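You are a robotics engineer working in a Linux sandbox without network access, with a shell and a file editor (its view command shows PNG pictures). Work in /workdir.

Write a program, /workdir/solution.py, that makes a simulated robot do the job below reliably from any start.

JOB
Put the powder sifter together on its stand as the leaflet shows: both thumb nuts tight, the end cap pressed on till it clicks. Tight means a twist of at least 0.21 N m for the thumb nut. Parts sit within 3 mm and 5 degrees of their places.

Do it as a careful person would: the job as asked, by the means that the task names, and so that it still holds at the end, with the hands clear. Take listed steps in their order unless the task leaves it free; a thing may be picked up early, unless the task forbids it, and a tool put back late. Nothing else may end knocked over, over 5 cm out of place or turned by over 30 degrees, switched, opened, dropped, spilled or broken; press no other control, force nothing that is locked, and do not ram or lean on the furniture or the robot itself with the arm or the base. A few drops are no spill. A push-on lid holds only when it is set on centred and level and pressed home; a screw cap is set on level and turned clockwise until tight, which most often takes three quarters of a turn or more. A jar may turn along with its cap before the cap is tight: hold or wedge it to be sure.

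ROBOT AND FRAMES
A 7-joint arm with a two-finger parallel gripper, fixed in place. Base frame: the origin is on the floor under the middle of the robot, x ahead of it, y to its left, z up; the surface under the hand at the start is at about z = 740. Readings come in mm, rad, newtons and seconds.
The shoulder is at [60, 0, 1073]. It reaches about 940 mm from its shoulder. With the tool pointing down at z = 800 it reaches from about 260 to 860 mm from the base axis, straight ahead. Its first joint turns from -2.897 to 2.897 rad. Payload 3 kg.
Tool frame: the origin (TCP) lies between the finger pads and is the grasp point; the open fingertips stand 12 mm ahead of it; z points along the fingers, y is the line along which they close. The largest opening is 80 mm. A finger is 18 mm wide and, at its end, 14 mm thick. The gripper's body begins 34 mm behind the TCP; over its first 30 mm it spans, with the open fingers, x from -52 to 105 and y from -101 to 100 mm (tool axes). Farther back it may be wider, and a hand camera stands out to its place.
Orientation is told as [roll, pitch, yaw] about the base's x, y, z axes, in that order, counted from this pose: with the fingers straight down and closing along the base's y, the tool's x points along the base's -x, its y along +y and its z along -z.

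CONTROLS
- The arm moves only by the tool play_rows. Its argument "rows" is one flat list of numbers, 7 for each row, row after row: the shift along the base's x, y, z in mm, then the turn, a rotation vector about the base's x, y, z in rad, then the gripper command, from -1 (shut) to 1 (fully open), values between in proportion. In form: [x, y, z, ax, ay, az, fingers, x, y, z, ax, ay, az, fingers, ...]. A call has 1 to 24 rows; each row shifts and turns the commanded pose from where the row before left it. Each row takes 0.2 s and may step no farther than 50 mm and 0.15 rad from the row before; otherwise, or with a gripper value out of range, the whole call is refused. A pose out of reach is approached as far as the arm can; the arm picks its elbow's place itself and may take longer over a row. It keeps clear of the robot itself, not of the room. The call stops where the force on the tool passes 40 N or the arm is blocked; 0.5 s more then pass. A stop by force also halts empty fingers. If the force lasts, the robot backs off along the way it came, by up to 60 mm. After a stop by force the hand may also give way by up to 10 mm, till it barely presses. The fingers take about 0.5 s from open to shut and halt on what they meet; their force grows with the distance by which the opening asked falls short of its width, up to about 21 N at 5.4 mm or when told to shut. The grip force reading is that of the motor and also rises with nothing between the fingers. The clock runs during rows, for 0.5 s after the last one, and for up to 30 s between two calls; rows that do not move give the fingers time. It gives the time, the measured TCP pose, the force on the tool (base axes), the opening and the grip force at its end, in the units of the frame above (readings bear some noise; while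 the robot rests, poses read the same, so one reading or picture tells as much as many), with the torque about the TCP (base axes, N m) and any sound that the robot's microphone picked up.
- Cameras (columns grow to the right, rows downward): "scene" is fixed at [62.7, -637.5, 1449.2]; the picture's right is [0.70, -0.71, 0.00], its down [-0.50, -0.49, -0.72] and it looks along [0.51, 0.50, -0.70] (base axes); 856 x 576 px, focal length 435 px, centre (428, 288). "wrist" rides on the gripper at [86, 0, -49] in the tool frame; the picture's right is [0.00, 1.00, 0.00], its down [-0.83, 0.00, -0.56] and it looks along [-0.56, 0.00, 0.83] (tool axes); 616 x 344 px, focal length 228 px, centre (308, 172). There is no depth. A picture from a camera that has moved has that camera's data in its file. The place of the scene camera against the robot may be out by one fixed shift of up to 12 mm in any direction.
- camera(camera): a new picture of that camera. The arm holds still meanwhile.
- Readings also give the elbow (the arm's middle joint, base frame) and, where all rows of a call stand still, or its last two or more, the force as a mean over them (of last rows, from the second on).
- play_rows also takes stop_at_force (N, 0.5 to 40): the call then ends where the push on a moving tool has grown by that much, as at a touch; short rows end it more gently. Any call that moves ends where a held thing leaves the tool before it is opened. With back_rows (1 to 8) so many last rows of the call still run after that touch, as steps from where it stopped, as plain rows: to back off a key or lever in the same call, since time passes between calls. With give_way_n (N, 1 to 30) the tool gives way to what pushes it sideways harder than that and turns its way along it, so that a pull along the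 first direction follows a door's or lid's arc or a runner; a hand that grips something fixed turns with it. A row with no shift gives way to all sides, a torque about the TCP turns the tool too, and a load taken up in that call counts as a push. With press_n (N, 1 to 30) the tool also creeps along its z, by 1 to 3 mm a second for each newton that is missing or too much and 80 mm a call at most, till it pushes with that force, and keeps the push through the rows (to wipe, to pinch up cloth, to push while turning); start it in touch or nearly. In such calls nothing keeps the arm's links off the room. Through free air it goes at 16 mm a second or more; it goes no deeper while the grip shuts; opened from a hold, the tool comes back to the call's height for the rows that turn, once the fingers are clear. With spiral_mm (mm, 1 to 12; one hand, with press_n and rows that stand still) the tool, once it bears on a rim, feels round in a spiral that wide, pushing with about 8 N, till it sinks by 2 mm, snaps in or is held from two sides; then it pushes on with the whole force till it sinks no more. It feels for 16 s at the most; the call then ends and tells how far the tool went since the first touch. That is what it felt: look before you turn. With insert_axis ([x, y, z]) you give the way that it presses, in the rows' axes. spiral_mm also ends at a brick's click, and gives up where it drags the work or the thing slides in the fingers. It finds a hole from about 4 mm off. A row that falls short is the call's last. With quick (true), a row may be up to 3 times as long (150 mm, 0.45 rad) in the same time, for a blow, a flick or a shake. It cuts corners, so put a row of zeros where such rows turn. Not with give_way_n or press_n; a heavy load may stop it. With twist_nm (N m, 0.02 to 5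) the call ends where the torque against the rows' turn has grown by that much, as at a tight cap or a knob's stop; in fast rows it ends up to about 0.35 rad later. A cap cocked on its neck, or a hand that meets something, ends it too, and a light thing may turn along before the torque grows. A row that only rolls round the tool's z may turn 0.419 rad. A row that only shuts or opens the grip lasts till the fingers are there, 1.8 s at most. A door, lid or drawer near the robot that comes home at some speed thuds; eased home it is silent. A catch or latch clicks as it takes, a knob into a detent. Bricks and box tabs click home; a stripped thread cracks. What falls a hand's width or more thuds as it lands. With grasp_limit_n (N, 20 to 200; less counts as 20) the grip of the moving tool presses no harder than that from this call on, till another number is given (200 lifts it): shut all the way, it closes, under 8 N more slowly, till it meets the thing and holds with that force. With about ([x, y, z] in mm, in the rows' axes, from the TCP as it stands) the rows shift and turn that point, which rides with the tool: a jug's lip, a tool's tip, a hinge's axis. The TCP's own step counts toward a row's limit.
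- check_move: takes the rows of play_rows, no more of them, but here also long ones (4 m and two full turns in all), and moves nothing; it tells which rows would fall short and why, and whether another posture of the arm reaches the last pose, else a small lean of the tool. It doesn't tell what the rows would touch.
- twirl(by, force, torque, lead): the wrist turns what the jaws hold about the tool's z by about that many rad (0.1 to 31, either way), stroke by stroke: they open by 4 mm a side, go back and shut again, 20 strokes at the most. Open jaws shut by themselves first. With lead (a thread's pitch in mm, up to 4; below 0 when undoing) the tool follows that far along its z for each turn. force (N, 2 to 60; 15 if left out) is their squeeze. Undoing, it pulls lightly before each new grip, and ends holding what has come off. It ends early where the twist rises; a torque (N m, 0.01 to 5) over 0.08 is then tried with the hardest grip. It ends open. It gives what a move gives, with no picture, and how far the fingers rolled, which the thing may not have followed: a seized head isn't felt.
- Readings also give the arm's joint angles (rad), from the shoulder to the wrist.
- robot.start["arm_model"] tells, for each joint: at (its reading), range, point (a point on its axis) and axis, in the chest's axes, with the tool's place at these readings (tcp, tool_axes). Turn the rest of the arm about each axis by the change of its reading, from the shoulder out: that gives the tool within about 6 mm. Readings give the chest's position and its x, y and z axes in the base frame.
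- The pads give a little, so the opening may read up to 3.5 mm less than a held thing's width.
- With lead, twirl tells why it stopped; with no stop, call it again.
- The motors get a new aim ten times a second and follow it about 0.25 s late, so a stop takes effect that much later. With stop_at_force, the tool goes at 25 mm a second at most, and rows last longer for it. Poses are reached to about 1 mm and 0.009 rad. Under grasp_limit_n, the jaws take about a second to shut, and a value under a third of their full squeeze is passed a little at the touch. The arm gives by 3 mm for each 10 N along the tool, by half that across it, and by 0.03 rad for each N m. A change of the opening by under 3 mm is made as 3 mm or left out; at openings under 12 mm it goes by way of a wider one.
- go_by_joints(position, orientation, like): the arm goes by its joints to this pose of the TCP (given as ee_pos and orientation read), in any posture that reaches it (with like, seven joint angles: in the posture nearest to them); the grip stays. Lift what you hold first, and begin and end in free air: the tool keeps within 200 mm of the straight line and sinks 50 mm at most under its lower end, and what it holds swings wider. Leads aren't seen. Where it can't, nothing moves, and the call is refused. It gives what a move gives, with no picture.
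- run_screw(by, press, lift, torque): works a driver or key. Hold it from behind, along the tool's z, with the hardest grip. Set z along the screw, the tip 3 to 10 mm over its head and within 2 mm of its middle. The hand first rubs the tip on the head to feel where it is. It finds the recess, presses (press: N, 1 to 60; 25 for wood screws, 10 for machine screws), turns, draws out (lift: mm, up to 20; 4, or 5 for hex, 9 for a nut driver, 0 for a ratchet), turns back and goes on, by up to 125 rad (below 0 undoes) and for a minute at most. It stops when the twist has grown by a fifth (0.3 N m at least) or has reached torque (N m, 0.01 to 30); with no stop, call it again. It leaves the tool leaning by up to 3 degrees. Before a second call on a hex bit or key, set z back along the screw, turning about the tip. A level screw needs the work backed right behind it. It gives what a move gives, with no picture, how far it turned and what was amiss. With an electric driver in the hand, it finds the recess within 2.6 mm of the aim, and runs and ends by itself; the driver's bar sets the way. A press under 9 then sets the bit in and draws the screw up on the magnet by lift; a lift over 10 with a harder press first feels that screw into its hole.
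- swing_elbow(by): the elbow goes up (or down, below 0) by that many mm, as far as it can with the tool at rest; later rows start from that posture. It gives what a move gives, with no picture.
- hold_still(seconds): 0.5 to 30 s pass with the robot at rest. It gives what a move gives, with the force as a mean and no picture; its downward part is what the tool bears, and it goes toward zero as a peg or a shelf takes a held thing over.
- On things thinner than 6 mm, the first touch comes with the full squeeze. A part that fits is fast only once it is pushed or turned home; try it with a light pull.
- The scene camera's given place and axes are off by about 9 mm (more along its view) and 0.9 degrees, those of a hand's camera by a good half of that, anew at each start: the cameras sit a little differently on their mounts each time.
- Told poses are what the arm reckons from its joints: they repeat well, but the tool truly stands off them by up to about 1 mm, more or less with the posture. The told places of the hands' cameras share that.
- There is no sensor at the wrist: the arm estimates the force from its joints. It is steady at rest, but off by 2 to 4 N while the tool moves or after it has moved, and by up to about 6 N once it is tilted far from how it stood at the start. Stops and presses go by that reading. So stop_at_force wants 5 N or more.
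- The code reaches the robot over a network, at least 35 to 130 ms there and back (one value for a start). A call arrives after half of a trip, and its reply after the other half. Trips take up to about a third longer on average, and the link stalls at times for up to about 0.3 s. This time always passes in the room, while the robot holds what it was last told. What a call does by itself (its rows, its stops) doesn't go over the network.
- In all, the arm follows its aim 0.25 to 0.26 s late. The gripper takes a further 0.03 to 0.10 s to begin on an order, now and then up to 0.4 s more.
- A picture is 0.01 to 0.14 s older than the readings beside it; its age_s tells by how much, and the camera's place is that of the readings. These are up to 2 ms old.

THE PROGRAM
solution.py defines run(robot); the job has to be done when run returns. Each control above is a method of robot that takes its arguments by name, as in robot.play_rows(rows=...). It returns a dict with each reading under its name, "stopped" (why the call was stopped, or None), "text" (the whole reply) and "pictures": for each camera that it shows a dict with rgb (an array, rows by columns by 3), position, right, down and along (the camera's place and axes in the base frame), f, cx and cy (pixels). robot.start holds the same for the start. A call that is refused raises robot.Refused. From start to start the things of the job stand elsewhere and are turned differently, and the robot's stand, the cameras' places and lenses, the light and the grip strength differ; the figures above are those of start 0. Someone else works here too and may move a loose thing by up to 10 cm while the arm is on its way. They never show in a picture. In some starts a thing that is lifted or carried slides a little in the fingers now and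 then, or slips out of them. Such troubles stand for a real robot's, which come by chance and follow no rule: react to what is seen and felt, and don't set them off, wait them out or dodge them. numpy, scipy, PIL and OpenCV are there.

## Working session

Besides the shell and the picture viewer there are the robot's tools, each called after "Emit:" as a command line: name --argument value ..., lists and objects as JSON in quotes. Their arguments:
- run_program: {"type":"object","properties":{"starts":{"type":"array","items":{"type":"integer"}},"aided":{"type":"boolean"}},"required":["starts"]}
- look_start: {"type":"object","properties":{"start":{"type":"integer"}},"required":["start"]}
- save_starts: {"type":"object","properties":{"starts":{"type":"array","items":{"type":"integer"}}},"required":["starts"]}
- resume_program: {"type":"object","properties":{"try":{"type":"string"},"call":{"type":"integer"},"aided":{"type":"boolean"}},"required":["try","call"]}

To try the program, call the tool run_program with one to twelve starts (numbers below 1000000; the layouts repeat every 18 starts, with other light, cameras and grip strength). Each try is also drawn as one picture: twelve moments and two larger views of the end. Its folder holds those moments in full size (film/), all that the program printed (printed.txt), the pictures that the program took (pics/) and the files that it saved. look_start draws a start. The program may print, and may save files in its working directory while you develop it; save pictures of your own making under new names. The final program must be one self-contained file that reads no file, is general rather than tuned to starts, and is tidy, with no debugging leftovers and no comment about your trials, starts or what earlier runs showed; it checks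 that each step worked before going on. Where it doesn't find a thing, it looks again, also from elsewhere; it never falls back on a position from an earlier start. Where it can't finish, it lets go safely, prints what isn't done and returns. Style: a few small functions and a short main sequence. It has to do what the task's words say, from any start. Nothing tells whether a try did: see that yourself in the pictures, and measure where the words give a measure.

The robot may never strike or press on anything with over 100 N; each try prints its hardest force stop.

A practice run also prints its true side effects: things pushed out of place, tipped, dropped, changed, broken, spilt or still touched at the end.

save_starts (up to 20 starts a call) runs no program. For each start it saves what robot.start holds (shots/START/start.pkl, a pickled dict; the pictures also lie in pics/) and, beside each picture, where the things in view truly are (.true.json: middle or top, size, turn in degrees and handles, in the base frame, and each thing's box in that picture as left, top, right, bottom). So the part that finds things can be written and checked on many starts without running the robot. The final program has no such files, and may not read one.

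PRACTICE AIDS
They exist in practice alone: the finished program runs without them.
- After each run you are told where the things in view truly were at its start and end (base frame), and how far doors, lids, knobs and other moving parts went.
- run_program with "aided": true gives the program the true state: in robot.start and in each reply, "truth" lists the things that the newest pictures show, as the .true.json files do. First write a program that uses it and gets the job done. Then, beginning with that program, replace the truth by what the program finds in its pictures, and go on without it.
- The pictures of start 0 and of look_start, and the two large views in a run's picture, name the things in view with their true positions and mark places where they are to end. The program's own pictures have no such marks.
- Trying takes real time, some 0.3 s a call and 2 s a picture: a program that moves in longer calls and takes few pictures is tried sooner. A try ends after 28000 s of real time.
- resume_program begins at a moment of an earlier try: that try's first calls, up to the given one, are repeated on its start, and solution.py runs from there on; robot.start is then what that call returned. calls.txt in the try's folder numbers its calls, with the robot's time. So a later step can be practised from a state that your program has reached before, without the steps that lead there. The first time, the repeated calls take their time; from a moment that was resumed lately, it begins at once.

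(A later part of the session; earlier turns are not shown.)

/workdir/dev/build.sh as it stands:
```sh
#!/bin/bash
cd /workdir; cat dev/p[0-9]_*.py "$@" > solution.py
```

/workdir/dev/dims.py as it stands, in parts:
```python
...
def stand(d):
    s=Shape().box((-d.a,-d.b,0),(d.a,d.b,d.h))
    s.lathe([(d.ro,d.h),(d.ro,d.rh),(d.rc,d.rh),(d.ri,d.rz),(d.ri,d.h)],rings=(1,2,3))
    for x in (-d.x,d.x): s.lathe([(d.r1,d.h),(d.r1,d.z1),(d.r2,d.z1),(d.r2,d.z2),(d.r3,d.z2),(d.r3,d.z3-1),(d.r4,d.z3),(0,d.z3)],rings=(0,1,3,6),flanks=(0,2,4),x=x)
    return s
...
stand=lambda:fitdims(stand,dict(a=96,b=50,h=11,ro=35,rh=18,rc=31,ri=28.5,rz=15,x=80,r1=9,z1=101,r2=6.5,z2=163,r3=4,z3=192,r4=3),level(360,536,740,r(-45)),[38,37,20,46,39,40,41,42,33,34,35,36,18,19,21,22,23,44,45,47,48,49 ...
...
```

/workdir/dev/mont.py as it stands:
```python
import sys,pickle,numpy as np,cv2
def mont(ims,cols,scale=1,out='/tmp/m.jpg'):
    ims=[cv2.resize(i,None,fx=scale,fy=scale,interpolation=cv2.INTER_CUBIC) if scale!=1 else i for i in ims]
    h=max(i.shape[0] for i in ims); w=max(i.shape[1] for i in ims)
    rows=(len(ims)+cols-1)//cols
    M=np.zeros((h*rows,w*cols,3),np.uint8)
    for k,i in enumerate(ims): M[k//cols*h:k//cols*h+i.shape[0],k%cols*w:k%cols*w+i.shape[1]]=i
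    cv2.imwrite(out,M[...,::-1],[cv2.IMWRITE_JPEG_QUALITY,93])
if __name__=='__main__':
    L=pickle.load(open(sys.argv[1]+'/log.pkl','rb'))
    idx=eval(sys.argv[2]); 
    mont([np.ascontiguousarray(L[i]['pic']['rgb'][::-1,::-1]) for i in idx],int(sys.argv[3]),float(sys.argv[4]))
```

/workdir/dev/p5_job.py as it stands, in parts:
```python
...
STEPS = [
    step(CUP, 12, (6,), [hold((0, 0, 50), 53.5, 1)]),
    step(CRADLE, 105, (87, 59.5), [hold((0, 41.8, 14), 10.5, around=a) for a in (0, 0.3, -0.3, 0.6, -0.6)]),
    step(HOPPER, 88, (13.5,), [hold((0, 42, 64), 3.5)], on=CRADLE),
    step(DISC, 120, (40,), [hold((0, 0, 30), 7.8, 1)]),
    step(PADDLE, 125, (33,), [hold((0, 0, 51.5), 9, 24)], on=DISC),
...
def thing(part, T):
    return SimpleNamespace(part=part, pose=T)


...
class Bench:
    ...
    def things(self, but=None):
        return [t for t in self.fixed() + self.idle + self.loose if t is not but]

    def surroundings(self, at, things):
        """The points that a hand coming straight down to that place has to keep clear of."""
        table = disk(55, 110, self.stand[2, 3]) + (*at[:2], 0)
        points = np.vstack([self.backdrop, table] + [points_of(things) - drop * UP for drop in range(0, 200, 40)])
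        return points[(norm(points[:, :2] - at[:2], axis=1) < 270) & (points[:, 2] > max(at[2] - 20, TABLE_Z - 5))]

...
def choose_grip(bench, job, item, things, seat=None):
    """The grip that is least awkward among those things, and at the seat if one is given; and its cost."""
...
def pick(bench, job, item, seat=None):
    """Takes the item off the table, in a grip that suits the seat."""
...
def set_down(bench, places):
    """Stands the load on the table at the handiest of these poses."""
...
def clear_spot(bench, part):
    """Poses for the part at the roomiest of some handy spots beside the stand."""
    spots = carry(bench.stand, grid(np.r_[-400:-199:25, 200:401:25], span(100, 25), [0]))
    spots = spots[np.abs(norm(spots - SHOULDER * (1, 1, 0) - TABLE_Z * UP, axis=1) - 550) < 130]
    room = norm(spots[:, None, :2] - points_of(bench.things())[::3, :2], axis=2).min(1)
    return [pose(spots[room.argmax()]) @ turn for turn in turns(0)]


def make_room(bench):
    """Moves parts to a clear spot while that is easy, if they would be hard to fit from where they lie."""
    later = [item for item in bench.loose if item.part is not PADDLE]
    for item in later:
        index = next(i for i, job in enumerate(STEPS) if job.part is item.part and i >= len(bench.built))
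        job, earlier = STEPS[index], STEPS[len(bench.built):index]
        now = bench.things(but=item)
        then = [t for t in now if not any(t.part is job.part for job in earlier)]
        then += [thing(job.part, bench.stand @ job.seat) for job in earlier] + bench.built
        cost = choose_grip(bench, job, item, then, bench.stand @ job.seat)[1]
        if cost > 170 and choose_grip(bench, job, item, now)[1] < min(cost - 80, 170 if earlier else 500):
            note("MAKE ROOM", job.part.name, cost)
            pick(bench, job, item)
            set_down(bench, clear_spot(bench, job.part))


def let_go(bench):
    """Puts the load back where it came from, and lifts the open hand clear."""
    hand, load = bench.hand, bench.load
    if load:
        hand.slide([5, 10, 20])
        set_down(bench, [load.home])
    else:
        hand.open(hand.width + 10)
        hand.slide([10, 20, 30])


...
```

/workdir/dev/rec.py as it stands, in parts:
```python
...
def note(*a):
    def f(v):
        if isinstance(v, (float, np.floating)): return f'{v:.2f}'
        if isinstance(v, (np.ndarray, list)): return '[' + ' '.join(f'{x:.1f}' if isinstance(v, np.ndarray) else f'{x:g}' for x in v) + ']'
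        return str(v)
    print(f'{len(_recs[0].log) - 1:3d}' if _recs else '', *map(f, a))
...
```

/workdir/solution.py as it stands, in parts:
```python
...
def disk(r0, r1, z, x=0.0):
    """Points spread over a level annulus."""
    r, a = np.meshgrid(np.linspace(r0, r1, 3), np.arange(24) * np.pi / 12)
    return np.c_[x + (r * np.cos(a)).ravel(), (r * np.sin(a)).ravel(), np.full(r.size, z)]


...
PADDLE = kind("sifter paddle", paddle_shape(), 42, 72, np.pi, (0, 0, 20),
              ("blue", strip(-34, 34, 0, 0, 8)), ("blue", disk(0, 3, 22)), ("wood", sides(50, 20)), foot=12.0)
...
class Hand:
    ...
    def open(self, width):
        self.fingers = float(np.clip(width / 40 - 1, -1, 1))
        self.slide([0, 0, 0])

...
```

```bash
cd /workdir && cat dev/p2_parts.py dev/p4_calib.py dev/draw.py
```

```text
# ---------------------------------------------------------------- the parts (origin: middle of the underside)

TABLE_Z, POST_X, STUD_TOP = 740.0, 80.0, 192.0


def stand_shape():
    shape = Shape(3.0).box((-99.5, -49.5, 0), (99.5, 49.5, 11.5))
    shape.lathe([(34.3, 12), (34.3, 18), (30.3, 18), (28.6, 15), (28.6, 12)], rings=(1, 2, 3))
    post = [(9.4, 12), (9.4, 105), (6.5, 105), (6.5, 164.4), (3.9, 164.4), (3.9, 191), (2.9, STUD_TOP), (0, STUD_TOP)]
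    for x in (-POST_X, POST_X):
        shape.lathe(post, rings=(1, 3, 6), flanks=(0, 2, 4), x=x)
    return shape


def cradle_shape():
    shape = Shape().lathe([(37.4, 0), (47, 0), (47, 12), (37.7, 12), (36.7, 10.9), (36.7, 1)], rings=(0, 3, 4))
    for side in (-1, 1):
        shape.box((66 * side - 27, -11.7, 0.4), (66 * side + 27, 11.7, 11.6), edges=False).ring(7.4, 11.6, POST_X * side)
        for z, rounded in ((0, 0.4), (12, 11.6)):
            shape.ring(47, z, arc=np.pi / 2 * side + np.array([-1.31, 1.31]))
            shape.line(*[(x * side, y, rounded) for x, y in ((45.5, -11.7), (92.7, -11.7), (92.7, 11.7), (45.5, 11.7))])
    return shape


def cup_shape():
    return Shape().lathe([(0, 0), (27.5, 0), (27.5, 60), (26.1, 60), (26.1, 2), (0, 2)], rings=(1, 2, 3), flanks=(1,))


def hopper_shape():
    profile = [(22.3, 0), (35.8, 15.6), (35.8, 29), (43.1, 29), (43.1, 72), (41, 72), (41, 32), (33.5, 32), (20, 0)]
    return Shape().lathe(profile, rings=(0, 1, 3, 4, 5), flanks=(0, 1, 3))


def disc_shape():
    profile = [(0, 0), (39, 0), (39, 5), (35, 5), (9, 5), (4, 5), (4, 36.6), (2.6, 38), (0, 38)]
    return Shape(1.5).lathe(profile, rings=(1, 2, 3, 4, 7), flanks=(5,))


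def paddle_shape():
    shape = Shape(1.2).lathe([(8, 0), (8, 38), (5, 38), (5, 51.8), (0, 51.8)], rings=(1, 3), flanks=(0, 2))
    shape.box((-37, -1.5, 0), (37, 1.5, 12)).box((-3.4, -3.4, 51.8), (3.4, 3.4, 63.4))
    return shape.lathe([(3, 63.4), (3, 71), (1.9, 72), (0, 72)], rings=(2,), flanks=(0,))


def bar_shape():
    return Shape().box((-93, -12, 0), (93, 12, 12)).ring(4.4, 12, -POST_X).ring(4.4, 12, POST_X).ring(5.5, 12)


def nut_shape():
    profile = [(8.4, 0), (8.4, 5.6), (14.5, 5.6), (14.2, 16), (7.3, 16), (4.3, 16), (4.3, 0)]
    return Shape(1.0).lathe(profile, rings=(0, 2, 3, 5), flanks=(0, 2))


def crank_shape():
    shape = Shape(1.2).box((-11, -11, 0), (53, 11, 12))
    shape.line((4, 4, 12), (-4, 4, 12), (-4, -4, 12), (4, -4, 12), (4, 4, 12))
    return shape.lathe([(7, 12), (8, 14), (8, 36), (5.7, 39), (0, 39)], flanks=(1,), x=42)


def cap_shape():
    return Shape(0.8).lathe([(8.9, 0), (8.9, 13), (5, 14.5), (0, 15)], rings=(0, 1), flanks=(0,))


def disk(r0, r1, z, x=0.0):
    """Points spread over a level annulus."""
    r, a = np.meshgrid(np.linspace(r0, r1, 3), np.arange(24) * np.pi / 12)
    return np.c_[x + (r * np.cos(a)).ravel(), (r * np.sin(a)).ravel(), np.full(r.size, z)]


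def strip(x0, x1, y0, y1, z):
    """Points spread over a level rectangle."""
    x, y = np.meshgrid(np.linspace(x0, x1, 24), np.linspace(y0, y1, 3))
    return np.c_[x.ravel(), y.ravel(), np.full(x.size, z)]


def sides(length, gap, z=0.0, x=0.0):
    """Points along both sides of a part that lies along x."""
    return np.vstack([strip(x - length / 2, x + length / 2, side * gap, side * (gap + 4), z)[::2] for side in (-1, 1)])


def kind(name, shape, radius, height, period, key, *patches, foot=0.0):
    """period: the turn after which it looks the same (0: round); key: a point in its first colour patch."""
    return SimpleNamespace(name=name, shape=shape, radius=radius, height=height, period=period,
                           cloud=shape.cloud(), key=np.array(key, float), patches=patches, foot=foot)


STAND = kind("stand", stand_shape(), 112, STUD_TOP, np.pi, (0, 42, 12),
             ("black", sides(190, 40, 12)), ("black", disk(2, 18, 12)), ("table", sides(200, 64)),
             ("table", np.vstack([sides(12, 30, x=x) for x in (-118, 118)])))
CUP = kind("catch cup", cup_shape(), 28, 60, 0, (0, 0, 60), ("grey", disk(6, 23, 60)), ("table", disk(33, 38, 60)))
CRADLE = kind("hopper cradle", cradle_shape(), 94, 12, np.pi, (56, 0, 12), ("red", disk(40, 44, 12)),
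              ("red", strip(50, 90, -9, 9, 12)), ("red", strip(-90, -50, -9, 9, 12)), ("table", disk(5, 22, 0)))
HOPPER = kind("sifter hopper", hopper_shape(), 43, 72, 0, (38, 0, 72),
              ("beige", disk(30, 41, 72)), ("table", disk(48, 54, 72)))
DISC = kind("sieve disc", disc_shape(), 39, 38, 0, (0, 0, 5), ("grey", disk(12, 37, 5)), ("table", disk(45, 50, 2)))
PADDLE = kind("sifter paddle", paddle_shape(), 42, 72, np.pi, (0, 0, 20),
              ("blue", strip(-34, 34, 0, 0, 8)), ("blue", disk(0, 3, 22)), ("wood", sides(50, 20)), foot=12.0)
BAR = kind("bridge bar", bar_shape(), 94, 12, np.pi, (12, 0, 12), ("red", strip(-90, -10, -8, 8, 12)),
           ("red", strip(10, 90, -8, 8, 12)), ("table", sides(170, 24, 4)))
NUT = kind("thumb nut", nut_shape(), 15, 16, 0, (6, 0, 16),
           ("brass", disk(5, 6.5, 16)), ("black", disk(10.5, 12.5, 16)), ("table", disk(20, 24, 12)))
CRANK = kind("sifter crank", crank_shape(), 54, 39, 2 * np.pi, (12, 0, 12),
             ("blue", strip(-9, 26, -8, 8, 12)), ("wood", disk(0, 4, 32, 42)), ("table", sides(56, 20, 4, 20)))
BLOCK = kind("peg block", Shape().box((-30, -30, -12), (30, 30, 0)).lathe([(4, 0), (4, 16)], flanks=(0,)), 43, 16,
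             np.pi / 2, (0, 0, 0), ("wood", sides(50, 20)))
CAP = kind("end cap", cap_shape(), 9, 15, 0, (0, 0, 13), ("yellow", disk(1, 7, 13)), ("table", disk(14, 18, 10)))


# ---------------------------------------------------------------- finding parts

def grid(*axes):
    return np.stack(np.meshgrid(*axes, indexing="ij"), -1).reshape(-1, len(axes))


def span(half, step):
    return np.arange(-round(half / step), round(half / step) + 1) * step


def levels(places):
    """Level poses for rows of x, y, z, yaw."""
    poses = np.tile(np.eye(4), (len(places), 1, 1))
    poses[:, :3, :3] = Rotation.from_rotvec(np.outer(places[:, 3], UP)).as_matrix()
    poses[:, :3, 3] = places[:, :3]
    return poses


def colour_match(view, part, poses):
    """How well the picture has the part's colours, for each pose."""
    local = (inv(view.camera) @ poses).astype(np.float32)
    score = np.ones(len(poses))
    for colour, points in part.patches:
        alive = np.flatnonzero(score > 0.05)
        spots = points.astype(np.float32) @ local[alive, :3, :3].transpose(0, 2, 1) + local[alive, None, :3, 3]
        score[alive] *= sample(view.colour(colour), view.pixels(spots)).mean(1)
    return score


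def candidates(view, part, around, reach, most):
    """Level poses near around (x, y, table height) at which the part's colours show, with their scores."""
    step = np.clip(part.radius / 12, 2, 5)
    spots = grid(span(reach, step), span(reach, step), [part.foot + part.key[2]]) + around
    spots = spots[sample(view.colour(part.patches[0][0]), view.pixels(carry(inv(view.camera), spots))) > 0.4]
    yaws = np.arange(0, 2 * np.pi, 1.6 * step / part.radius) if part.period else [0.0]
    spots = spots[::len(spots) * len(yaws) // 150000 + 1]
    if not len(spots):
        return []
    poses = levels(np.c_[np.repeat(spots, len(yaws), 0), np.tile(yaws, len(spots))]) @ pose(-part.key)
    scores = np.concatenate([colour_match(view, part, chunk) for chunk in np.array_split(poses, len(poses) // 30000 + 1)])
    found = []
    while len(found) < most and scores.max() > 0.12:
        found.append((scores.max(), poses[scores.argmax()]))
        scores[norm(poses[:, :2, 3] - found[-1][1][:2, 3], axis=1) < min(1.5 * part.radius, 50)] = 0
    return found


def fit_level(views, part, T, reach=6.0, rise=0.3):
    """The level pose near T whose edges fit the pictures best, and the share of the edges that was found."""
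    turn = 1.0 / part.radius if part.period else 0.0
    step = max(reach / 6, 0.5)
    yaws = span(reach, 1.5 * step) * turn if part.period else [0.0]
    poses = T @ levels(grid(span(reach, step), span(reach, step), [0.0], yaws))
    T = poses[likeness(views, part.shape, poses, 1.0).argmax()]
    x, share, _ = refine(lambda x: [(view, part.shape, T @ level(*x)) for view in views],
                         np.zeros(4), (3, 3, rise, 3 * turn + 1e-6), (2, 1.5, 1, 1))
    return T @ level(*x), share


def search(view, part, around, reach, most=4):
    """Where the picture shows the part standing on the table: (score, pose), best first."""
    found = []
    for colour, T in candidates(view, part, around, reach, most):
        T, share = fit_level([view], part, T)
        found.append((share * np.sqrt(min(colour, colour_match(view, part, T[None])[0])), T))
    return sorted(found, key=lambda f: -f[0])


# ---------------------------------------------------------------- calibration on the stand

def fit_free(view, shape, T, spread, reaches=(3, 2, 1.5, 1, 1)):
    """The pose near T (spread: 3 shifts, 3 turns) that fits the picture, and the share of the edges found."""
    x, share, _ = refine(lambda x: [(view, shape, T @ pose(x[:3], x[3:]))], np.zeros(6), spread, reaches)
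    return T @ pose(x[:3], x[3:]), share


def sight_stand(view, guess):
    """Where a camera that is not yet calibrated sees the stand, or None."""
    for _, T in candidates(view, STAND, guess[:3, 3], 70, 1):
        T = T @ level(yaw=np.pi * (T[:3, 0] @ guess[:3, 0] < 0))
        sight = (T[:3, 3] - view.camera[:3, 3]) / (view.camera[2, 3] - T[2, 3])
        for wide, deep, step in ((12, 20, 2.0), (3, 5, 0.8)):
            places = grid(span(wide, step), span(wide, step), span(deep, 2 * step), span(wide / 160, step / 120))
            places[:, :2] -= np.outer(places[:, 2], T[:2, :2].T @ sight[:2])
            poses = T @ levels(places)
            T = poses[likeness([view], STAND.shape, poses, 0.7 * step).argmax()]
        T, share = fit_free(view, STAND.shape, T, (5, 5, 5, 0.02, 0.02, 0.02))
        if share > 0.45:
            return T
    return None


def solve_mount(sightings, guess):
    """How the camera sits off its told place, and the stand's pose, from (view, pose seen) pairs.

    The unknowns are 6 numbers for the camera, 4 for the stand and 6 for the small error of each hand pose.
    """
    marks = grid([-90, 90], [-40, 40], [10, 120])
    spread = np.r_[10, 10, 10, 0.015, 0.015, 0.015, 50, 50, 1.0, 0.2, np.tile(np.repeat([0.3, 0.0015], 3), len(sightings))]

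    def seen(x):
        errors = x[10:].reshape(-1, 6)
        cameras = [view.hand @ pose(e[:3], e[3:]) @ inv(view.hand) @ view.camera @ pose(x[:3], x[3:6])
                   for (view, _), e in zip(sightings, errors)]
        return [(view, STAND.shape, view.camera @ inv(camera) @ guess @ level(*x[6:10]))
                for (view, _), camera in zip(sightings, cameras)]

    def misfit(x):
        apart = [carry(T, marks) - carry(sighted, marks) for (_, _, T), (_, sighted) in zip(seen(x), sightings)]
        return np.r_[np.ravel(apart), x / spread]

    x = least_squares(misfit, 0 * spread, x_scale=spread, loss="soft_l1").x
    x, share, _ = refine(seen, x, spread, (2, 1.5, 1, 1, 1), 0 * x)
    return pose(x[:3], x[3:6]), guess @ level(*x[6:10]), share


def find_stand(hand):
    """A rough pose of the stand, its x axis to the robot's right."""
    views = [View(picture) for picture in hand.robot.start["pictures"].values()]
    start = hand.pose[:3, 3]
    for swing in (0.0, -0.7, -1.4, 0.7, None):
        found = [f for view in views for f in candidates(view, STAND, (0, 0, TABLE_Z), 900, 1)]
        score, T = max(found, key=lambda f: f[0], default=(0, None))
        if score > 0.5:
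            return T @ level(yaw=np.pi * (np.sin(yaw_of(T) - bearing(T[:3, 3])) > 0))
        if swing is not None:
            yaw = bearing(start) + swing
            hand.move(level(SHOULDER[0] + 430 * np.cos(yaw), 430 * np.sin(yaw), 1080, yaw))
            views = [hand.look()]
    raise Trouble("the stand is not to be seen")


def calibrate(hand, guess):
    """Looks at the stand from several sides, corrects the camera's mount and returns the stand's pose and the views."""
    out, sightings = yaw_of(guess) + np.pi / 2, []
    sides_seen = [(0, 290, 38), (-1.1, 300, 56), (0.5, 290, 85), (1.3, 300, 56), (2.8, 300, 56),
                  (2.0, 330, 56), (0.7, 330, 45), (-0.5, 330, 70)]
    for swing, distance, dip in sides_seen:
        hand.move(within_reach(looking_at(guess[:3, 3] + 70 * UP, out + swing, distance, np.radians(dip))))
        view = hand.look()
        seen = sight_stand(view, guess)
        if seen is not None:
            sightings.append((view, seen))
        if len(sightings) >= 5:
            error, stand, share = solve_mount(sightings, guess)
            note("mount", error[:3, 3], 1e3 * turn_of(error), stand[:3, 3], np.degrees(yaw_of(stand)), share)
            if share > 0.6:
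                hand.mount = hand.mount @ error
                for view, _ in sightings:
                    view.camera = view.camera @ error
                return stand, [view for view, _ in sightings]
    raise Trouble("the hand camera could not be calibrated on the stand")
import sys; sys.path.insert(0,'dev')
from p1_vision import *
from mont import mont
def overlay(view,items,size=460,half=None,centre=None):
    U=[];G=[]
    for shape,T in items:
        p,n=view.edges(shape,T); uv=view.pixels(carry(inv(view.camera)@T,p)); o,s=view.match(uv,n,1); U.append(uv); G.append((abs(o)<.8)&(s>.25))
    U=np.vstack(U);G=np.concatenate(G)
    if len(U)==0: U=np.array([[0,0],[616,344.]]);G=[0,0]
    c=(U.min(0)+U.max(0))/2 if centre is None else np.array(centre); h=half or max((U.max(0)-U.min(0)).max()/2+8,25); k=size/2/h
    M=np.array([[-k,0,size/2+k*(c[0]-.5)-.5],[0,-k,size/2+k*(c[1]-.5)-.5]])
    im=cv2.warpAffine(view.rgb,M,(size,size),flags=cv2.INTER_CUBIC)
    im=np.clip((im/255.)**.8*265,0,255).astype(np.uint8)
    for u,g in zip(U,G):
        q=size/2-k*(u-c)-.5
        cv2.circle(im,tuple((q*16).astype(int).tolist()),16,(0,255,255) if g else (255,0,255),-1,cv2.LINE_AA,4)
    return im
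```

```bash
cd /workdir && python - <<'EOF'
import re
p='dev/p5_job.py'; s=open(p).read()
old=s[s.index('def make_room(bench):'):s.index('def let_go(bench):')]
new='''def make_room(bench):
    """Moves parts to a clear spot while that is easy, if they would be hard to fit from where they lie."""
    for index, job in list(enumerate(STEPS))[len(bench.built):]:
        earlier = STEPS[len(bench.built):index]
        for item in [t for t in bench.loose if t.part is job.part and t.part is not PADDLE]:
            now = bench.things(but=item)
            then = [t for t in now if t in bench.built or all(t.part is not other.part for other in earlier)]
            then += [thing(other.part, bench.stand @ other.seat) for other in earlier]
            cost = choose_grip(bench, job, item, then, bench.stand @ job.seat)[1]
            if cost > 170 and choose_grip(bench, job, item, now)[1] < min(cost - 80, 170 if earlier else 500):
                note("MAKE ROOM", job.part.name, cost)
                pick(bench, job, item)
                set_down(bench, clear_spot(bench, job.part))


'''
s=s.replace(old,new)
s=s.replace('''        try:
            make_room(bench)
            item = next''','''        try:
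            if attempt or not bench.built:
                make_room(bench)
            item = next''')
s=s.replace("t in bench.built or all(","any(t is b for b in bench.built) or all(")
s=s.replace('''        table = disk(55, 110, self.stand[2, 3]) + (*at[:2], 0)
''','''        table = disk(85, 130, self.stand[2, 3]) + (*at[:2], 0)
''')
open(p,'w').write(s)
EOF
dev/build.sh dev/rec.py; python -c "import ast;ast.parse(open('solution.py').read())"
```

```text
(no output)
```

Emit:
run_program --starts '[53,54]'

```text
start 53: the program ran to its end; ended at 816 s after 356 calls; force stops 0; side effects: none; picture: runs/013_start53/film.png
truly, at the start (base frame, mm): catch cup middle [383.0, 299.0, 770.0], turned 8.0 degrees; hopper cradle middle [587.0, 322.0, 746.0], turned 138.0 degrees; sifter hopper middle [442.0, 537.0, 776.0], turned 62.0 degrees; sieve disc middle [374.0, -10.0, 759.0], turned -161.0 degrees; sifter paddle middle [378.0, -179.0, 788.0], turned -108.0 degrees; bridge bar middle [589.0, -13.0, 746.0], turned 100.0 degrees; sifter crank middle [500.0, -250.0, 759.0], turned -122.0 degrees; thumb nut middle [471.0, -5.0, 748.0], turned -163.0 degrees; thumb nut middle [408.0, 373.0, 748.0], turned -166.0 degrees; end cap middle [717.0, -10.0, 748.0], turned 141.0 degrees
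truly, at the end (base frame, mm): catch cup middle [481.0, 170.0, 782.0], turned 23.0 degrees; hopper cradle middle [480.0, 170.0, 851.0], turned 90.0 degrees; sifter hopper middle [480.0, 171.0, 864.0], turned 46.0 degrees; sieve disc middle [481.0, 170.0, 880.0], turned -71.0 degrees; sifter paddle middle [481.0, 170.0, 902.0], turned -90.0 degrees; bridge bar middle [481.0, 170.0, 911.0], turned 90.0 degrees; sifter crank middle [481.0, 149.0, 937.0], turned -90.0 degrees; thumb nut middle [480.0, 250.0, 925.0], turned -159.0 degrees; thumb nut middle [480.0, 90.0, 925.0], turned 151.0 degrees; end cap middle [481.0, 170.0, 938.0], turned -159.0 degrees; leaflet middle [847.0, 253.0, 873.0], turned -95.0 degrees

start 54: the program ran to its end; ended at 841 s after 339 calls; force stops 0; side effects: none; picture: runs/013_start54/film.png
truly, at the start (base frame, mm): catch cup middle [488.0, -234.0, 770.0], turned 143.0 degrees; hopper cradle middle [791.0, -119.0, 746.0], turned 26.0 degrees; sifter hopper middle [616.0, -91.0, 776.0], turned -55.0 degrees; sieve disc middle [316.0, -409.0, 759.0], turned -107.0 degrees; sifter paddle middle [352.0, -531.0, 788.0], turned -126.0 degrees; bridge bar middle [566.0, -616.0, 746.0], turned 81.0 degrees; sifter crank middle [467.0, -508.0, 759.0], turned 80.0 degrees; thumb nut middle [411.0, -363.0, 748.0], turned -26.0 degrees; thumb nut middle [643.0, -408.0, 748.0], turned -103.0 degrees; end cap middle [424.0, -452.0, 748.0], turned -51.0 degrees; peg block middle [352.0, -531.0, 754.0], turned -126.0 degrees
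truly, at the end (base frame, mm): catch cup middle [601.0, -290.0, 782.0], turned 173.0 degrees; hopper cradle middle [601.0, -290.0, 851.0], turned 45.0 degrees; sifter hopper middle [601.0, -290.0, 864.0], turned -54.0 degrees; sieve disc middle [601.0, -290.0, 880.0], turned -78.0 degrees; bridge bar middle [601.0, -290.0, 911.0], turned -135.0 degrees; sifter crank middle [586.0, -305.0, 937.0], turned -135.0 degrees; thumb nut middle [658.0, -233.0, 925.0], turned -10.0 degrees; thumb nut middle [544.0, -346.0, 925.0], turned 141.0 degrees; end cap middle [601.0, -290.0, 938.0], turned 9.0 degrees; leaflet middle [885.0, -432.0, 873.0], turned -138.0 degrees
```

```bash
cd /workdir && cat runs/013_start53/log.txt; cat runs/013_start53/printed.txt | head -20
```

```text
 10 mount [3.4 -1.8 5.4] [-7.3 5.0 -3.4] [480.6 170.2 740.7] -90.00 0.76
 30 survey 9 bar[590. -14.]0.98 disc[375. -11.]0.91 crank[ 514. -231.]0.89 cap[719.  -9.]0.85 cradle[589. 323.]0.84 hopper[444. 538.]0.64 cup[385. 302.]0.57 nut[472.  -4.]0.53 paddle[ 380. -181.]0.53 nut[409. 372.]0.32
 30 catch cup
 30   grip 43.38 [0.0 0.0 50.0] gaps [43.2 55.9 39.2 48.3 20.1 99.0] twist 1.08 lean 0.00 stretch 363.85
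 35   approach [-1.9 -1.9 0.2] [383.6 300.1 740.9] 0.67
 41   held [-0.1 -0.0 0.0] [-0.0 -0.0 0.0] [-0.1 -0.0 0.0] [-0.1 -0.2 -0.0] 0.68 0.69 54.30 
 43   held [0.0 0.0 -0.0] [0.0 -0.0 0.0] [0.2 0.0 0.4] [-0.1 -0.9 -0.0] 0.61 0.75 54.30 SLID
 43   seating 48.10 [31.0 48.3 33.1 10.2 12.9 64.8] 1.71
 45   held [0.1 -0.0 -0.1] [0.0 -0.0 0.0] [0.2 -0.0 -0.1] [0.1 -0.0 0.0] 0.90 0.91 54.30 
 45   drift [-0.8 0.3 -0.0] 0.20 0.79
 49   lowered [-0.3 0.4 9.7] [0.1 0.5 0.8] [-0.8 -0.8 -0.2] stopped in row 10: the force on the tool changed b
 50   held [-0.1 0.0 -0.0] [0.0 0.0 0.0] [-0.1 0.0 -0.3] [0.1 0.6 0.0] 0.82 0.85 54.30 
 53   drift [-0.5 0.2 -0.2] 0.15 0.55
 53   rests [0.5 0.8 0.1] 0.00 0.75
 53 hopper cradle
 53   grip 14.78 [0.0 41.8 14.0] gaps [13.0 22.0 42.4 47.9 60.0 17.8] twist 1.84 lean 0.00 stretch 582.83
 57   approach [-1.6 -0.6 0.1] [587.2 322.8 740.8] 0.80
 61   held [-0.1 -0.4 0.2] [-0.1 0.1 -0.1] [-0.2 -0.5 0.4] [-0.2 0.2 -0.1] 0.77 0.78 10.30 
 63   held [0.0 0.0 0.0] [-0.0 0.0 0.1] [0.0 0.0 0.1] [-0.0 0.0 0.1] 0.73 0.75 10.30 
 63   seating 4.94 [62.0 62.1 46.8 14.2 39.5 94.1] 1.22
 65   held [0.0 0.1 -0.1] [-0.0 -0.1 0.1] [0.1 0.1 -0.1] [-0.0 -0.1 0.1] 0.67 0.67 10.30 
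 65   drift [-0.4 0.6 -0.3] 0.02 0.68
 69   lowered [-0.2 0.3 90.9] [0.0 -0.1 31.4] [-1.6 2.0 -0.6] stopped in row 7: the force on the tool changed by
 70   held [0.3 0.1 0.2] [0.3 0.4 0.0] [0.4 -0.0 0.1] [0.4 0.8 0.1] 0.75 0.78 10.30 
 70   BLOCKED [-0.2 -0.2 31.8] 0.37
 72   held [0.1 -0.0 -0.1] [0.0 0.2 0.0] [0.1 -0.1 -0.2] [0.1 0.4 0.1] 0.77 0.78 10.30 
 72   drift [-0.3 0.3 0.2] 0.07 0.76
 76   lowered [-0.0 0.4 36.2] [-0.5 0.2 -0.6] [0.2 1.3 0.6] stopped in row 19: the force on the tool changed b
 77   held [-0.1 -0.2 0.1] [0.3 -0.1 0.3] [-0.1 -0.2 0.0] [0.4 -0.1 0.3] 0.77 0.78 10.30 
 80   drift [-0.5 0.3 -0.3] -0.11 0.44
 80   rests [-0.2 0.3 -0.2] 0.52 0.77
 80 sifter hopper
 80   grip 0.41 [-42.0 0.0 64.0] gaps [54.6 72.2 98.1 92.9 99.0 99.0] twist 0.57 lean 0.00 stretch 552.61
 84   approach [-1.1 -0.0 0.3] [442.6 537.8 741.1] 0.86
 89   held [-0.3 0.8 0.1] [0.1 -0.0 -0.1] [-0.4 0.7 0.1] [0.3 0.0 -0.0] 0.87 0.69 3.40 
 91   held [-0.0 0.0 -0.0] [0.3 -0.0 -0.0] [-0.1 0.0 0.1] [0.4 -0.1 -0.0] 0.86 0.86 3.40 
 91   seating 0.41 [24.0 44.0 47.3 20.3 66.3 99.0] 0.87
 93   held [-0.1 -0.0 0.0] [0.2 0.0 -0.0] [-0.1 0.0 0.2] [0.3 -0.0 -0.0] 0.82 0.82 3.40 
 93   drift [-0.5 0.2 -0.4] -0.22 0.76
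 93   base [-0.0 0.0] 0.82 [-0.7 0.5]
 97   lowered [0.6 -0.1 17.5] [0.1 -0.4 -0.1] [-1.6 -0.5 -0.7] stopped in row 15: the force on the tool changed b
 98   held [0.0 -0.1 0.1] [-0.0 -0.1 -0.0] [-0.0 -0.0 0.1] [0.0 -0.1 -0.0] 0.83 0.83 3.40 
101   drift [-0.5 0.1 -0.2] -0.19 0.45
101   base [-0.0 0.1] 0.35 [-0.8 0.4]
101   rests [-0.3 0.1 -0.0] 0.00 0.82
101 sieve disc
101   grip 43.50 [0.0 0.0 30.0] gaps [57.4 57.1 54.8 54.7 74.5 99.0] twist 0.56 lean 0.00 stretch 246.36
105   approach [0.2 0.6 -0.0] [375.1 -10.0 740.6] 0.77
111   held [-0.3 -0.1 -0.0] [-0.0 -0.1 0.0] [-0.4 -0.1 -0.1] [-0.1 -0.3 -0.0] 0.80 0.77 7.60 
113   held [-0.0 0.1 0.0] [-0.0 -0.0 0.0] [-0.0 0.1 0.0] [-0.1 -0.1 -0.0] 0.73 0.73 7.60 
113   seating 44.05 [14.8 3.8 24.3 15.0 61.3 99.0] 1.71
115   held [0.2 -0.0 -0.2] [0.0 -0.0 -0.0] [0.2 -0.1 -0.2] [0.1 -0.1 0.0] 0.80 0.79 7.60 
115   drift [-0.4 0.2 0.4] 0.10 0.75
117   lowered [0.2 0.1 43.5] [0.0 0.7 0.3] [0.0 0.4 0.9] stopped in row 23: the force on the tool changed b
118   held [0.2 -0.0 0.0] [-0.0 -0.1 0.0] [2.1 -0.1 -0.8] [-0.0 -0.2 -0.0] 0.90 0.90 7.60 
121   drift [-0.4 0.2 -0.2] -0.06 0.72
121   rests [0.4 0.5 1.0] 0.00 0.85
121 sifter paddle
121   grip 0.55 [0.0 0.0 51.5] gaps [74.5 82.9 85.0 97.4 99.0 99.0] twist 0.73 lean 0.00 stretch 286.38
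125   approach [0.1 0.9 -0.9] [380.3 -179.6 751.8] 0.82
129   held [-0.2 -0.2 0.1] [0.0 -0.0 0.4] [-0.6 -0.2 0.8] [0.2 0.2 0.3] 0.79 0.80 9.20 
131   held [0.0 -0.1 -0.0] [0.0 -0.0 0.2] [0.0 -0.1 0.5] [0.2 0.3 -0.0] 0.78 0.78 9.20 
131   seating 0.41 [8.8 24.5 20.9 48.8 83.9 99.0] 0.13
133   held [-0.1 -0.0 0.0] [-0.0 0.0 -0.2] [0.3 0.0 0.4] [0.1 0.8 -0.5] 0.71 0.81 9.20 SLID
133   drift [-0.4 0.3 0.0] -0.21 0.75
133   base [0.3 -0.0] 0.69 [0.0 1.1]
136   lowered [-0.1 0.5 37.3] [-0.1 0.9 0.7] [0.7 0.2 1.9] stopped in row 22: the force on the tool changed b
137   held [0.1 -0.0 -0.0] [-0.0 -0.0 -0.1] [1.7 0.2 -1.3] [0.3 -0.0 0.1] 0.68 0.68 9.20 
140   drift [-0.3 0.2 -0.1] -0.12 0.68
140   base [0.3 -0.1] 0.46 [0.2 0.9]
140   rests [-0.1 2.3 -0.1] 0.20 0.65
140 bridge bar
140   grip 31.87 [50.0 0.0 14.0] gaps [15.3 23.2 39.3 48.1 99.0 20.8] twist 1.87 lean 0.00 stretch 467.85
144   approach [0.0 0.6 0.4] [589.8 -13.3 741.2] 0.89
150   held [0.1 -0.0 -0.1] [-0.0 0.1 0.0] [0.2 -0.1 -0.2] [-0.0 0.2 0.0] 0.85 0.85 23.20 
152   held [0.1 0.1 -0.1] [0.0 0.0 0.1] [0.5 0.0 -0.4] [0.0 -0.1 0.2] 0.85 0.89 23.20 
152   seating 1.88 [7.2 21.5 21.1 16.4 82.4 99.0] 1.29
154   held [0.3 -0.0 -0.2] [0.0 0.0 -0.1] [1.2 -0.1 -0.8] [-0.0 -0.2 -0.1] 0.69 0.81 23.20 SLID
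154   drift [-0.3 0.6 -0.0] -0.08 0.71
159   lowered [0.3 0.4 36.2] [0.0 0.1 0.0] [-0.5 1.8 -0.1] stopped in row 5: the force on the tool changed by
160   held [-0.5 -0.1 0.0] [0.0 -0.1 0.0] [-0.5 -0.1 0.0] [0.0 -0.1 0.0] 0.86 0.86 23.20 
163   drift [-0.2 0.6 0.0] 0.02 0.48
163   rests [0.2 0.3 -0.1] 0.16 0.88
163 thumb nut
163   grip 1.78 [0.0 0.0 16.0] gaps [44.9 40.8 42.5 24.2 20.5 46.7] twist 1.06 lean 0.00 stretch 341.72
167   approach [0.3 -0.8 -0.8] [472.0 -4.4 739.8] 0.56
172   held [0.6 -0.0 0.0] [-0.0 -0.0 0.0] [-7.1 -0.0 3.5] [0.0 1.0 -0.0] 0.47 0.35 27.60 
174   held [0.7 0.1 -0.0] [0.0 0.0 -0.0] [1.1 -0.0 -0.3] [0.1 0.4 -0.0] 0.56 0.65 27.60 
174   seating 0.86 [8.0 18.3 34.6 29.4 99.0 99.0] 1.04
176   held [0.3 -0.0 -0.2] [0.0 0.1 -0.0] [0.9 -0.1 -0.5] [-0.0 0.9 -0.1] 0.61 0.72 27.60 SLID
176   drift [-0.4 0.5 -0.2] 0.03 0.79
182   lowered [0.1 -0.8 20.2] [-0.9 -0.3 13.1] [-1.7 3.0 1.1] stopped in row 8: the force on the tool changed by
183   held [0.2 -0.1 -0.0] [-0.0 0.0 -0.0] [1.1 -0.1 -0.5] [-0.0 -0.3 -0.0] 0.70 0.66 27.60 
183   BLOCKED [-1.0 -0.2 13.1] 0.25
185   held [-0.2 0.0 0.0] [-0.0 -0.0 0.0] [-0.5 0.0 0.2] [-0.0 0.2 0.0] 0.66 0.68 27.60 
185   drift [-0.5 0.3 -0.1] -0.05 0.81
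190   lowered [-0.0 0.2 17.1] [-1.1 0.2 12.6] [-0.7 1.0 1.1] stopped in row 7: the force on the tool changed by
191   held [0.2 -0.0 -0.0] [-0.0 0.0 -0.0] [1.2 -0.0 -0.6] [-0.0 -0.4 0.0] 0.68 0.68 27.60 
191   BLOCKED [-1.3 0.2 12.6] 0.20
193   held [-0.1 0.0 0.0] [0.0 0.0 0.0] [-0.3 0.0 0.2] [0.0 0.1 0.0] 0.66 0.65 27.60 
193   drift [-0.5 0.4 -0.1] -0.09 0.80
199   lowered [1.1 0.4 16.5] [1.0 0.6 14.3] [-1.2 1.0 1.4] stopped in row 7: the force on the tool changed by
200   held [0.1 -0.0 -0.0] [-0.0 0.0 0.0] [1.1 -0.0 -0.6] [0.0 -0.5 -0.0] 0.68 0.69 27.60 
200   BLOCKED [0.9 0.6 14.3] 0.25
202   held [-0.1 0.0 0.0] [-0.0 -0.0 0.0] [-0.3 0.0 0.1] [-0.0 0.0 0.0] 0.66 0.65 27.60 
202   drift [-0.5 0.5 -0.1] -0.06 0.81
207   lowered [-1.1 -0.4 18.2] [-1.6 -0.6 7.2] [-0.1 -0.5 0.8] stopped in row 11: the force on the tool changed b
208   held [0.1 -0.1 -0.1] [-0.0 0.1 -0.0] [1.4 -0.0 -0.7] [-0.0 0.3 -0.0] 0.60 0.62 27.60 
214   twirl 18.33 7 None [-0.7 -0.1 18.3] [0.011 0.002 -1.059]
215   twirl 11.00 5 None [-0.7 -0.2 15.4] [-0.007 -0.016 0.505]
216   twirl 6.00 4 None [-0.7 -0.1 13.7] [-0.019 -0.012 0.787]
217   twirl 2.43 4 the twist at the wrist rose to the torque asked for [-0.2 -0.5 13.8] [-0.007 0.016 2.317]
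233   twists [0.13 0.55 0.71 0.56 0.32 0.33 0.24 0.14 0.35 0.8 0.47 0.54 0.31] [27.8 27.9 28.1 28.2 28.2 28.1 27.8 27.6 27.6 27.9 28.1 28.2] 35.40
236   drift [-0.3 0.1 0.3] -0.28 0.55
236   rests [0.6 -1.1 0.0] -0.00 0.55
236 thumb nut
236   grip 2.17 [0.0 0.0 16.0] gaps [44.9 40.8 50.0 47.3 37.0 73.8] twist 0.49 lean 0.00 stretch 436.14
240   approach [-0.8 0.6 -0.1] [408.0 373.0 740.6] 0.50
244   held [0.5 -0.1 0.1] [-0.0 -0.0 -0.0] [6.6 -0.2 -2.6] [-0.0 -0.6 -0.2] 0.33 0.57 28.20 SLID
246   held [-0.3 0.0 0.1] [0.0 0.0 0.0] [-3.4 0.1 1.9] [0.0 1.8 0.0] 0.59 0.70 28.20 SLID
246   seating 1.97 [6.1 18.3 34.8 34.8 99.0 99.0] 1.11
248   held [0.1 -0.0 -0.0] [-0.0 -0.0 -0.0] [1.0 -0.0 -0.6] [0.0 -0.8 -0.0] 0.62 0.66 28.20 
248   drift [-0.0 0.6 0.1] 0.03 0.78
252   lowered [0.2 -0.4 19.5] [-0.7 0.2 12.9] [-0.2 3.0 0.4] stopped in row 8: the force on the tool changed by
253   held [0.1 0.1 -0.0] [0.0 -0.0 0.0] [1.5 0.0 -0.8] [0.0 -0.9 0.0] 0.68 0.66 28.20 
253   BLOCKED [-0.8 0.2 12.9] 0.27
255   held [0.1 -0.0 -0.0] [0.0 -0.0 -0.0] [0.7 -0.0 -0.5] [0.0 -0.6 -0.0] 0.69 0.67 28.20 
255   drift [-0.0 0.5 0.2] 0.06 0.77
260   lowered [-0.1 -0.6 17.9] [-1.1 0.4 12.5] [0.0 1.5 -0.3] stopped in row 7: the force on the tool changed by
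261   held [0.0 0.1 -0.0] [0.0 -0.0 0.0] [1.3 0.0 -0.8] [0.1 -1.0 0.0] 0.67 0.66 28.20 
261   BLOCKED [-1.2 0.3 12.4] 0.30
263   held [0.0 -0.1 -0.0] [-0.0 -0.0 -0.0] [0.8 -0.1 -0.5] [0.0 -0.7 -0.1] 0.69 0.70 28.20 
263   drift [-0.2 0.3 0.1] 0.05 0.78
265   lowered [1.3 0.2 15.3] [0.9 0.8 13.8] [0.0 0.3 -0.1] stopped in row 4: the force on the tool changed by
266   held [0.1 0.0 -0.0] [-0.0 -0.0 0.0] [1.1 -0.0 -0.6] [0.0 -0.7 -0.0] 0.68 0.64 28.20 
266   BLOCKED [0.8 0.8 13.7] 0.10
268   held [0.0 -0.1 -0.0] [-0.0 -0.0 -0.0] [0.5 -0.0 -0.3] [0.0 -0.6 -0.0] 0.68 0.68 28.20 
268   drift [-0.1 0.4 0.2] 0.03 0.78
274   lowered [-1.6 -0.2 17.4] [-2.2 0.5 6.6] [1.1 3.9 -0.6] stopped in row 11: the force on the tool changed b
275   held [0.1 0.0 -0.1] [0.0 0.0 0.0] [1.6 0.0 -0.8] [-0.0 0.6 0.0] 0.57 0.65 28.20 
283   twirl 18.50 7 None [-0.4 -0.3 20.6] [0.007 0 -1.484]
284   twirl 11.00 5 None [-0.9 -0.1 18.2] [-0.002 -0.014 0.073]
285   twirl 6.00 4 None [-0.3 0.3 17.5] [-0.011 -0.019 0.352]
286   twirl 2.86 4 the twist at the wrist rose to the torque asked for [-0.6 -0.2 16.4] [-0.012 -0.002 1.482]
301   twists [0.15 0.6 0.46 0.47 0.37 0.44 0.2 0.11 0.4 0.62 0.57 0.46 0.27] [27.8 27.8 28.1 28.3 28.3 28.1 27.8 27.6 27.6 27.9 28.2 28.3] 34.70
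304   drift [0.2 0.6 0.2] -0.09 0.66
304   rests [0.2 -0.8 0.1] -0.00 0.59
304 sifter crank
304   grip 9.10 [42.0 0.0 30.0] gaps [23.1 39.0 53.0 64.0 99.0 99.0] twist 1.05 lean 0.00 stretch 430.02
308   approach [-0.9 -0.9 -0.6] [512.7 -231.9 740.1] 0.84
312   held [0.7 -0.1 0.1] [-0.0 0.0 0.1] [0.6 -0.1 0.5] [-0.0 1.1 0.0] 0.85 0.86 15.00 
314   held [-0.1 -0.0 0.0] [-0.0 0.0 -0.0] [-0.1 -0.0 0.4] [0.0 1.0 -0.3] 0.91 0.93 15.00 
314   seating 0.19 [8.7 23.4 45.4 44.0 99.0 99.0] 0.75
316   held [-0.1 0.2 -0.0] [0.0 0.0 0.4] [1.1 0.0 -0.7] [0.0 1.7 0.4] 0.84 0.92 15.00 
316   drift [0.2 0.6 0.4] -0.15 0.70
316   base [0.3 0.1] 0.91 [0.3 1.1]
319   lowered [-0.0 0.0 24.7] [-0.2 0.0 -0.2] [-0.2 0.4 -0.9] stopped in row 19: the force on the tool changed b
320   held [0.4 0.0 0.0] [0.0 0.0 0.2] [1.6 -0.0 -0.8] [-0.0 1.3 -0.2] 0.90 0.92 15.00 
323   drift [0.2 0.7 0.2] -0.13 0.63
323   base [0.3 0.1] 0.69 [0.3 1.2]
323   rests [0.2 0.9 -0.3] -0.69 0.85
323 end cap
323   grip 18.23 [0.0 0.0 14.0] gaps [49.5 43.9 48.0 28.5 57.7 48.0] twist 0.54 lean 0.00 stretch 581.99
327   approach [-0.8 -0.4 0.6] [718.4 -9.7 741.3] 0.96
333   held [-0.5 0.1 0.0] [-0.0 -0.0 -0.0] [-1.7 0.0 0.8] [-0.0 -2.0 -0.0] 0.69 0.94 16.30 SLID
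335   held [-0.1 -0.1 0.1] [-0.0 0.0 0.0] [2.0 -0.0 -1.7] [0.0 3.4 -0.0] 0.76 0.90 16.30 SLID
335   seating 15.86 [3.2 18.1 26.9 25.4 91.4 99.0] 1.18
337   held [-0.1 -0.2 -0.0] [-0.0 0.0 -0.0] [0.1 -0.2 -0.1] [-0.0 0.3 0.0] 0.80 0.81 16.30 
337   drift [-0.2 0.4 -0.1] -0.18 0.66
337   base [-0.6 0.2] 0.43 [-0.5 2.1]
339   lowered [0.2 0.4 11.9] [0.5 -0.2 1.4] [-2.2 1.3 0.4] stopped in row 12: the force on the tool changed b
340   held [0.0 -0.2 0.0] [-0.0 -0.0 0.0] [8.0 0.0 0.4] [-0.0 17.6 0.1] 0.51 0.34 16.30 
346   touch stopped in row 8: the force on the tool changed by as much as was asked; the commanded pose now lies on the row's line, as far along as the tool got [0.5 0.3 29.0] [-0.9 1.7 1.1]
347   press 10 [0.5 0.5 28.8] [-1.6 2.1 8.4] {}
348   press 15 [0.6 0.6 28.7] [-3.5 1.5 15.0] {}
349   press 20 [0.7 0.7 28.7] [-5.6 0.4 22.0] {}
350   press 25 [0.8 0.7 28.6] [-6.7 0.4 24.1] {}
351   press 30 [0.9 0.8 28.6] [-8.1 -0.5 28.9] {}
355   drift [-0.6 0.7 -0.1] -0.04 0.58
355   base [0.2 -0.2] 0.10 [-0.5 3.2]
355   rests [0.4 0.8 2.3] -0.00 0.89
356 DONE
```

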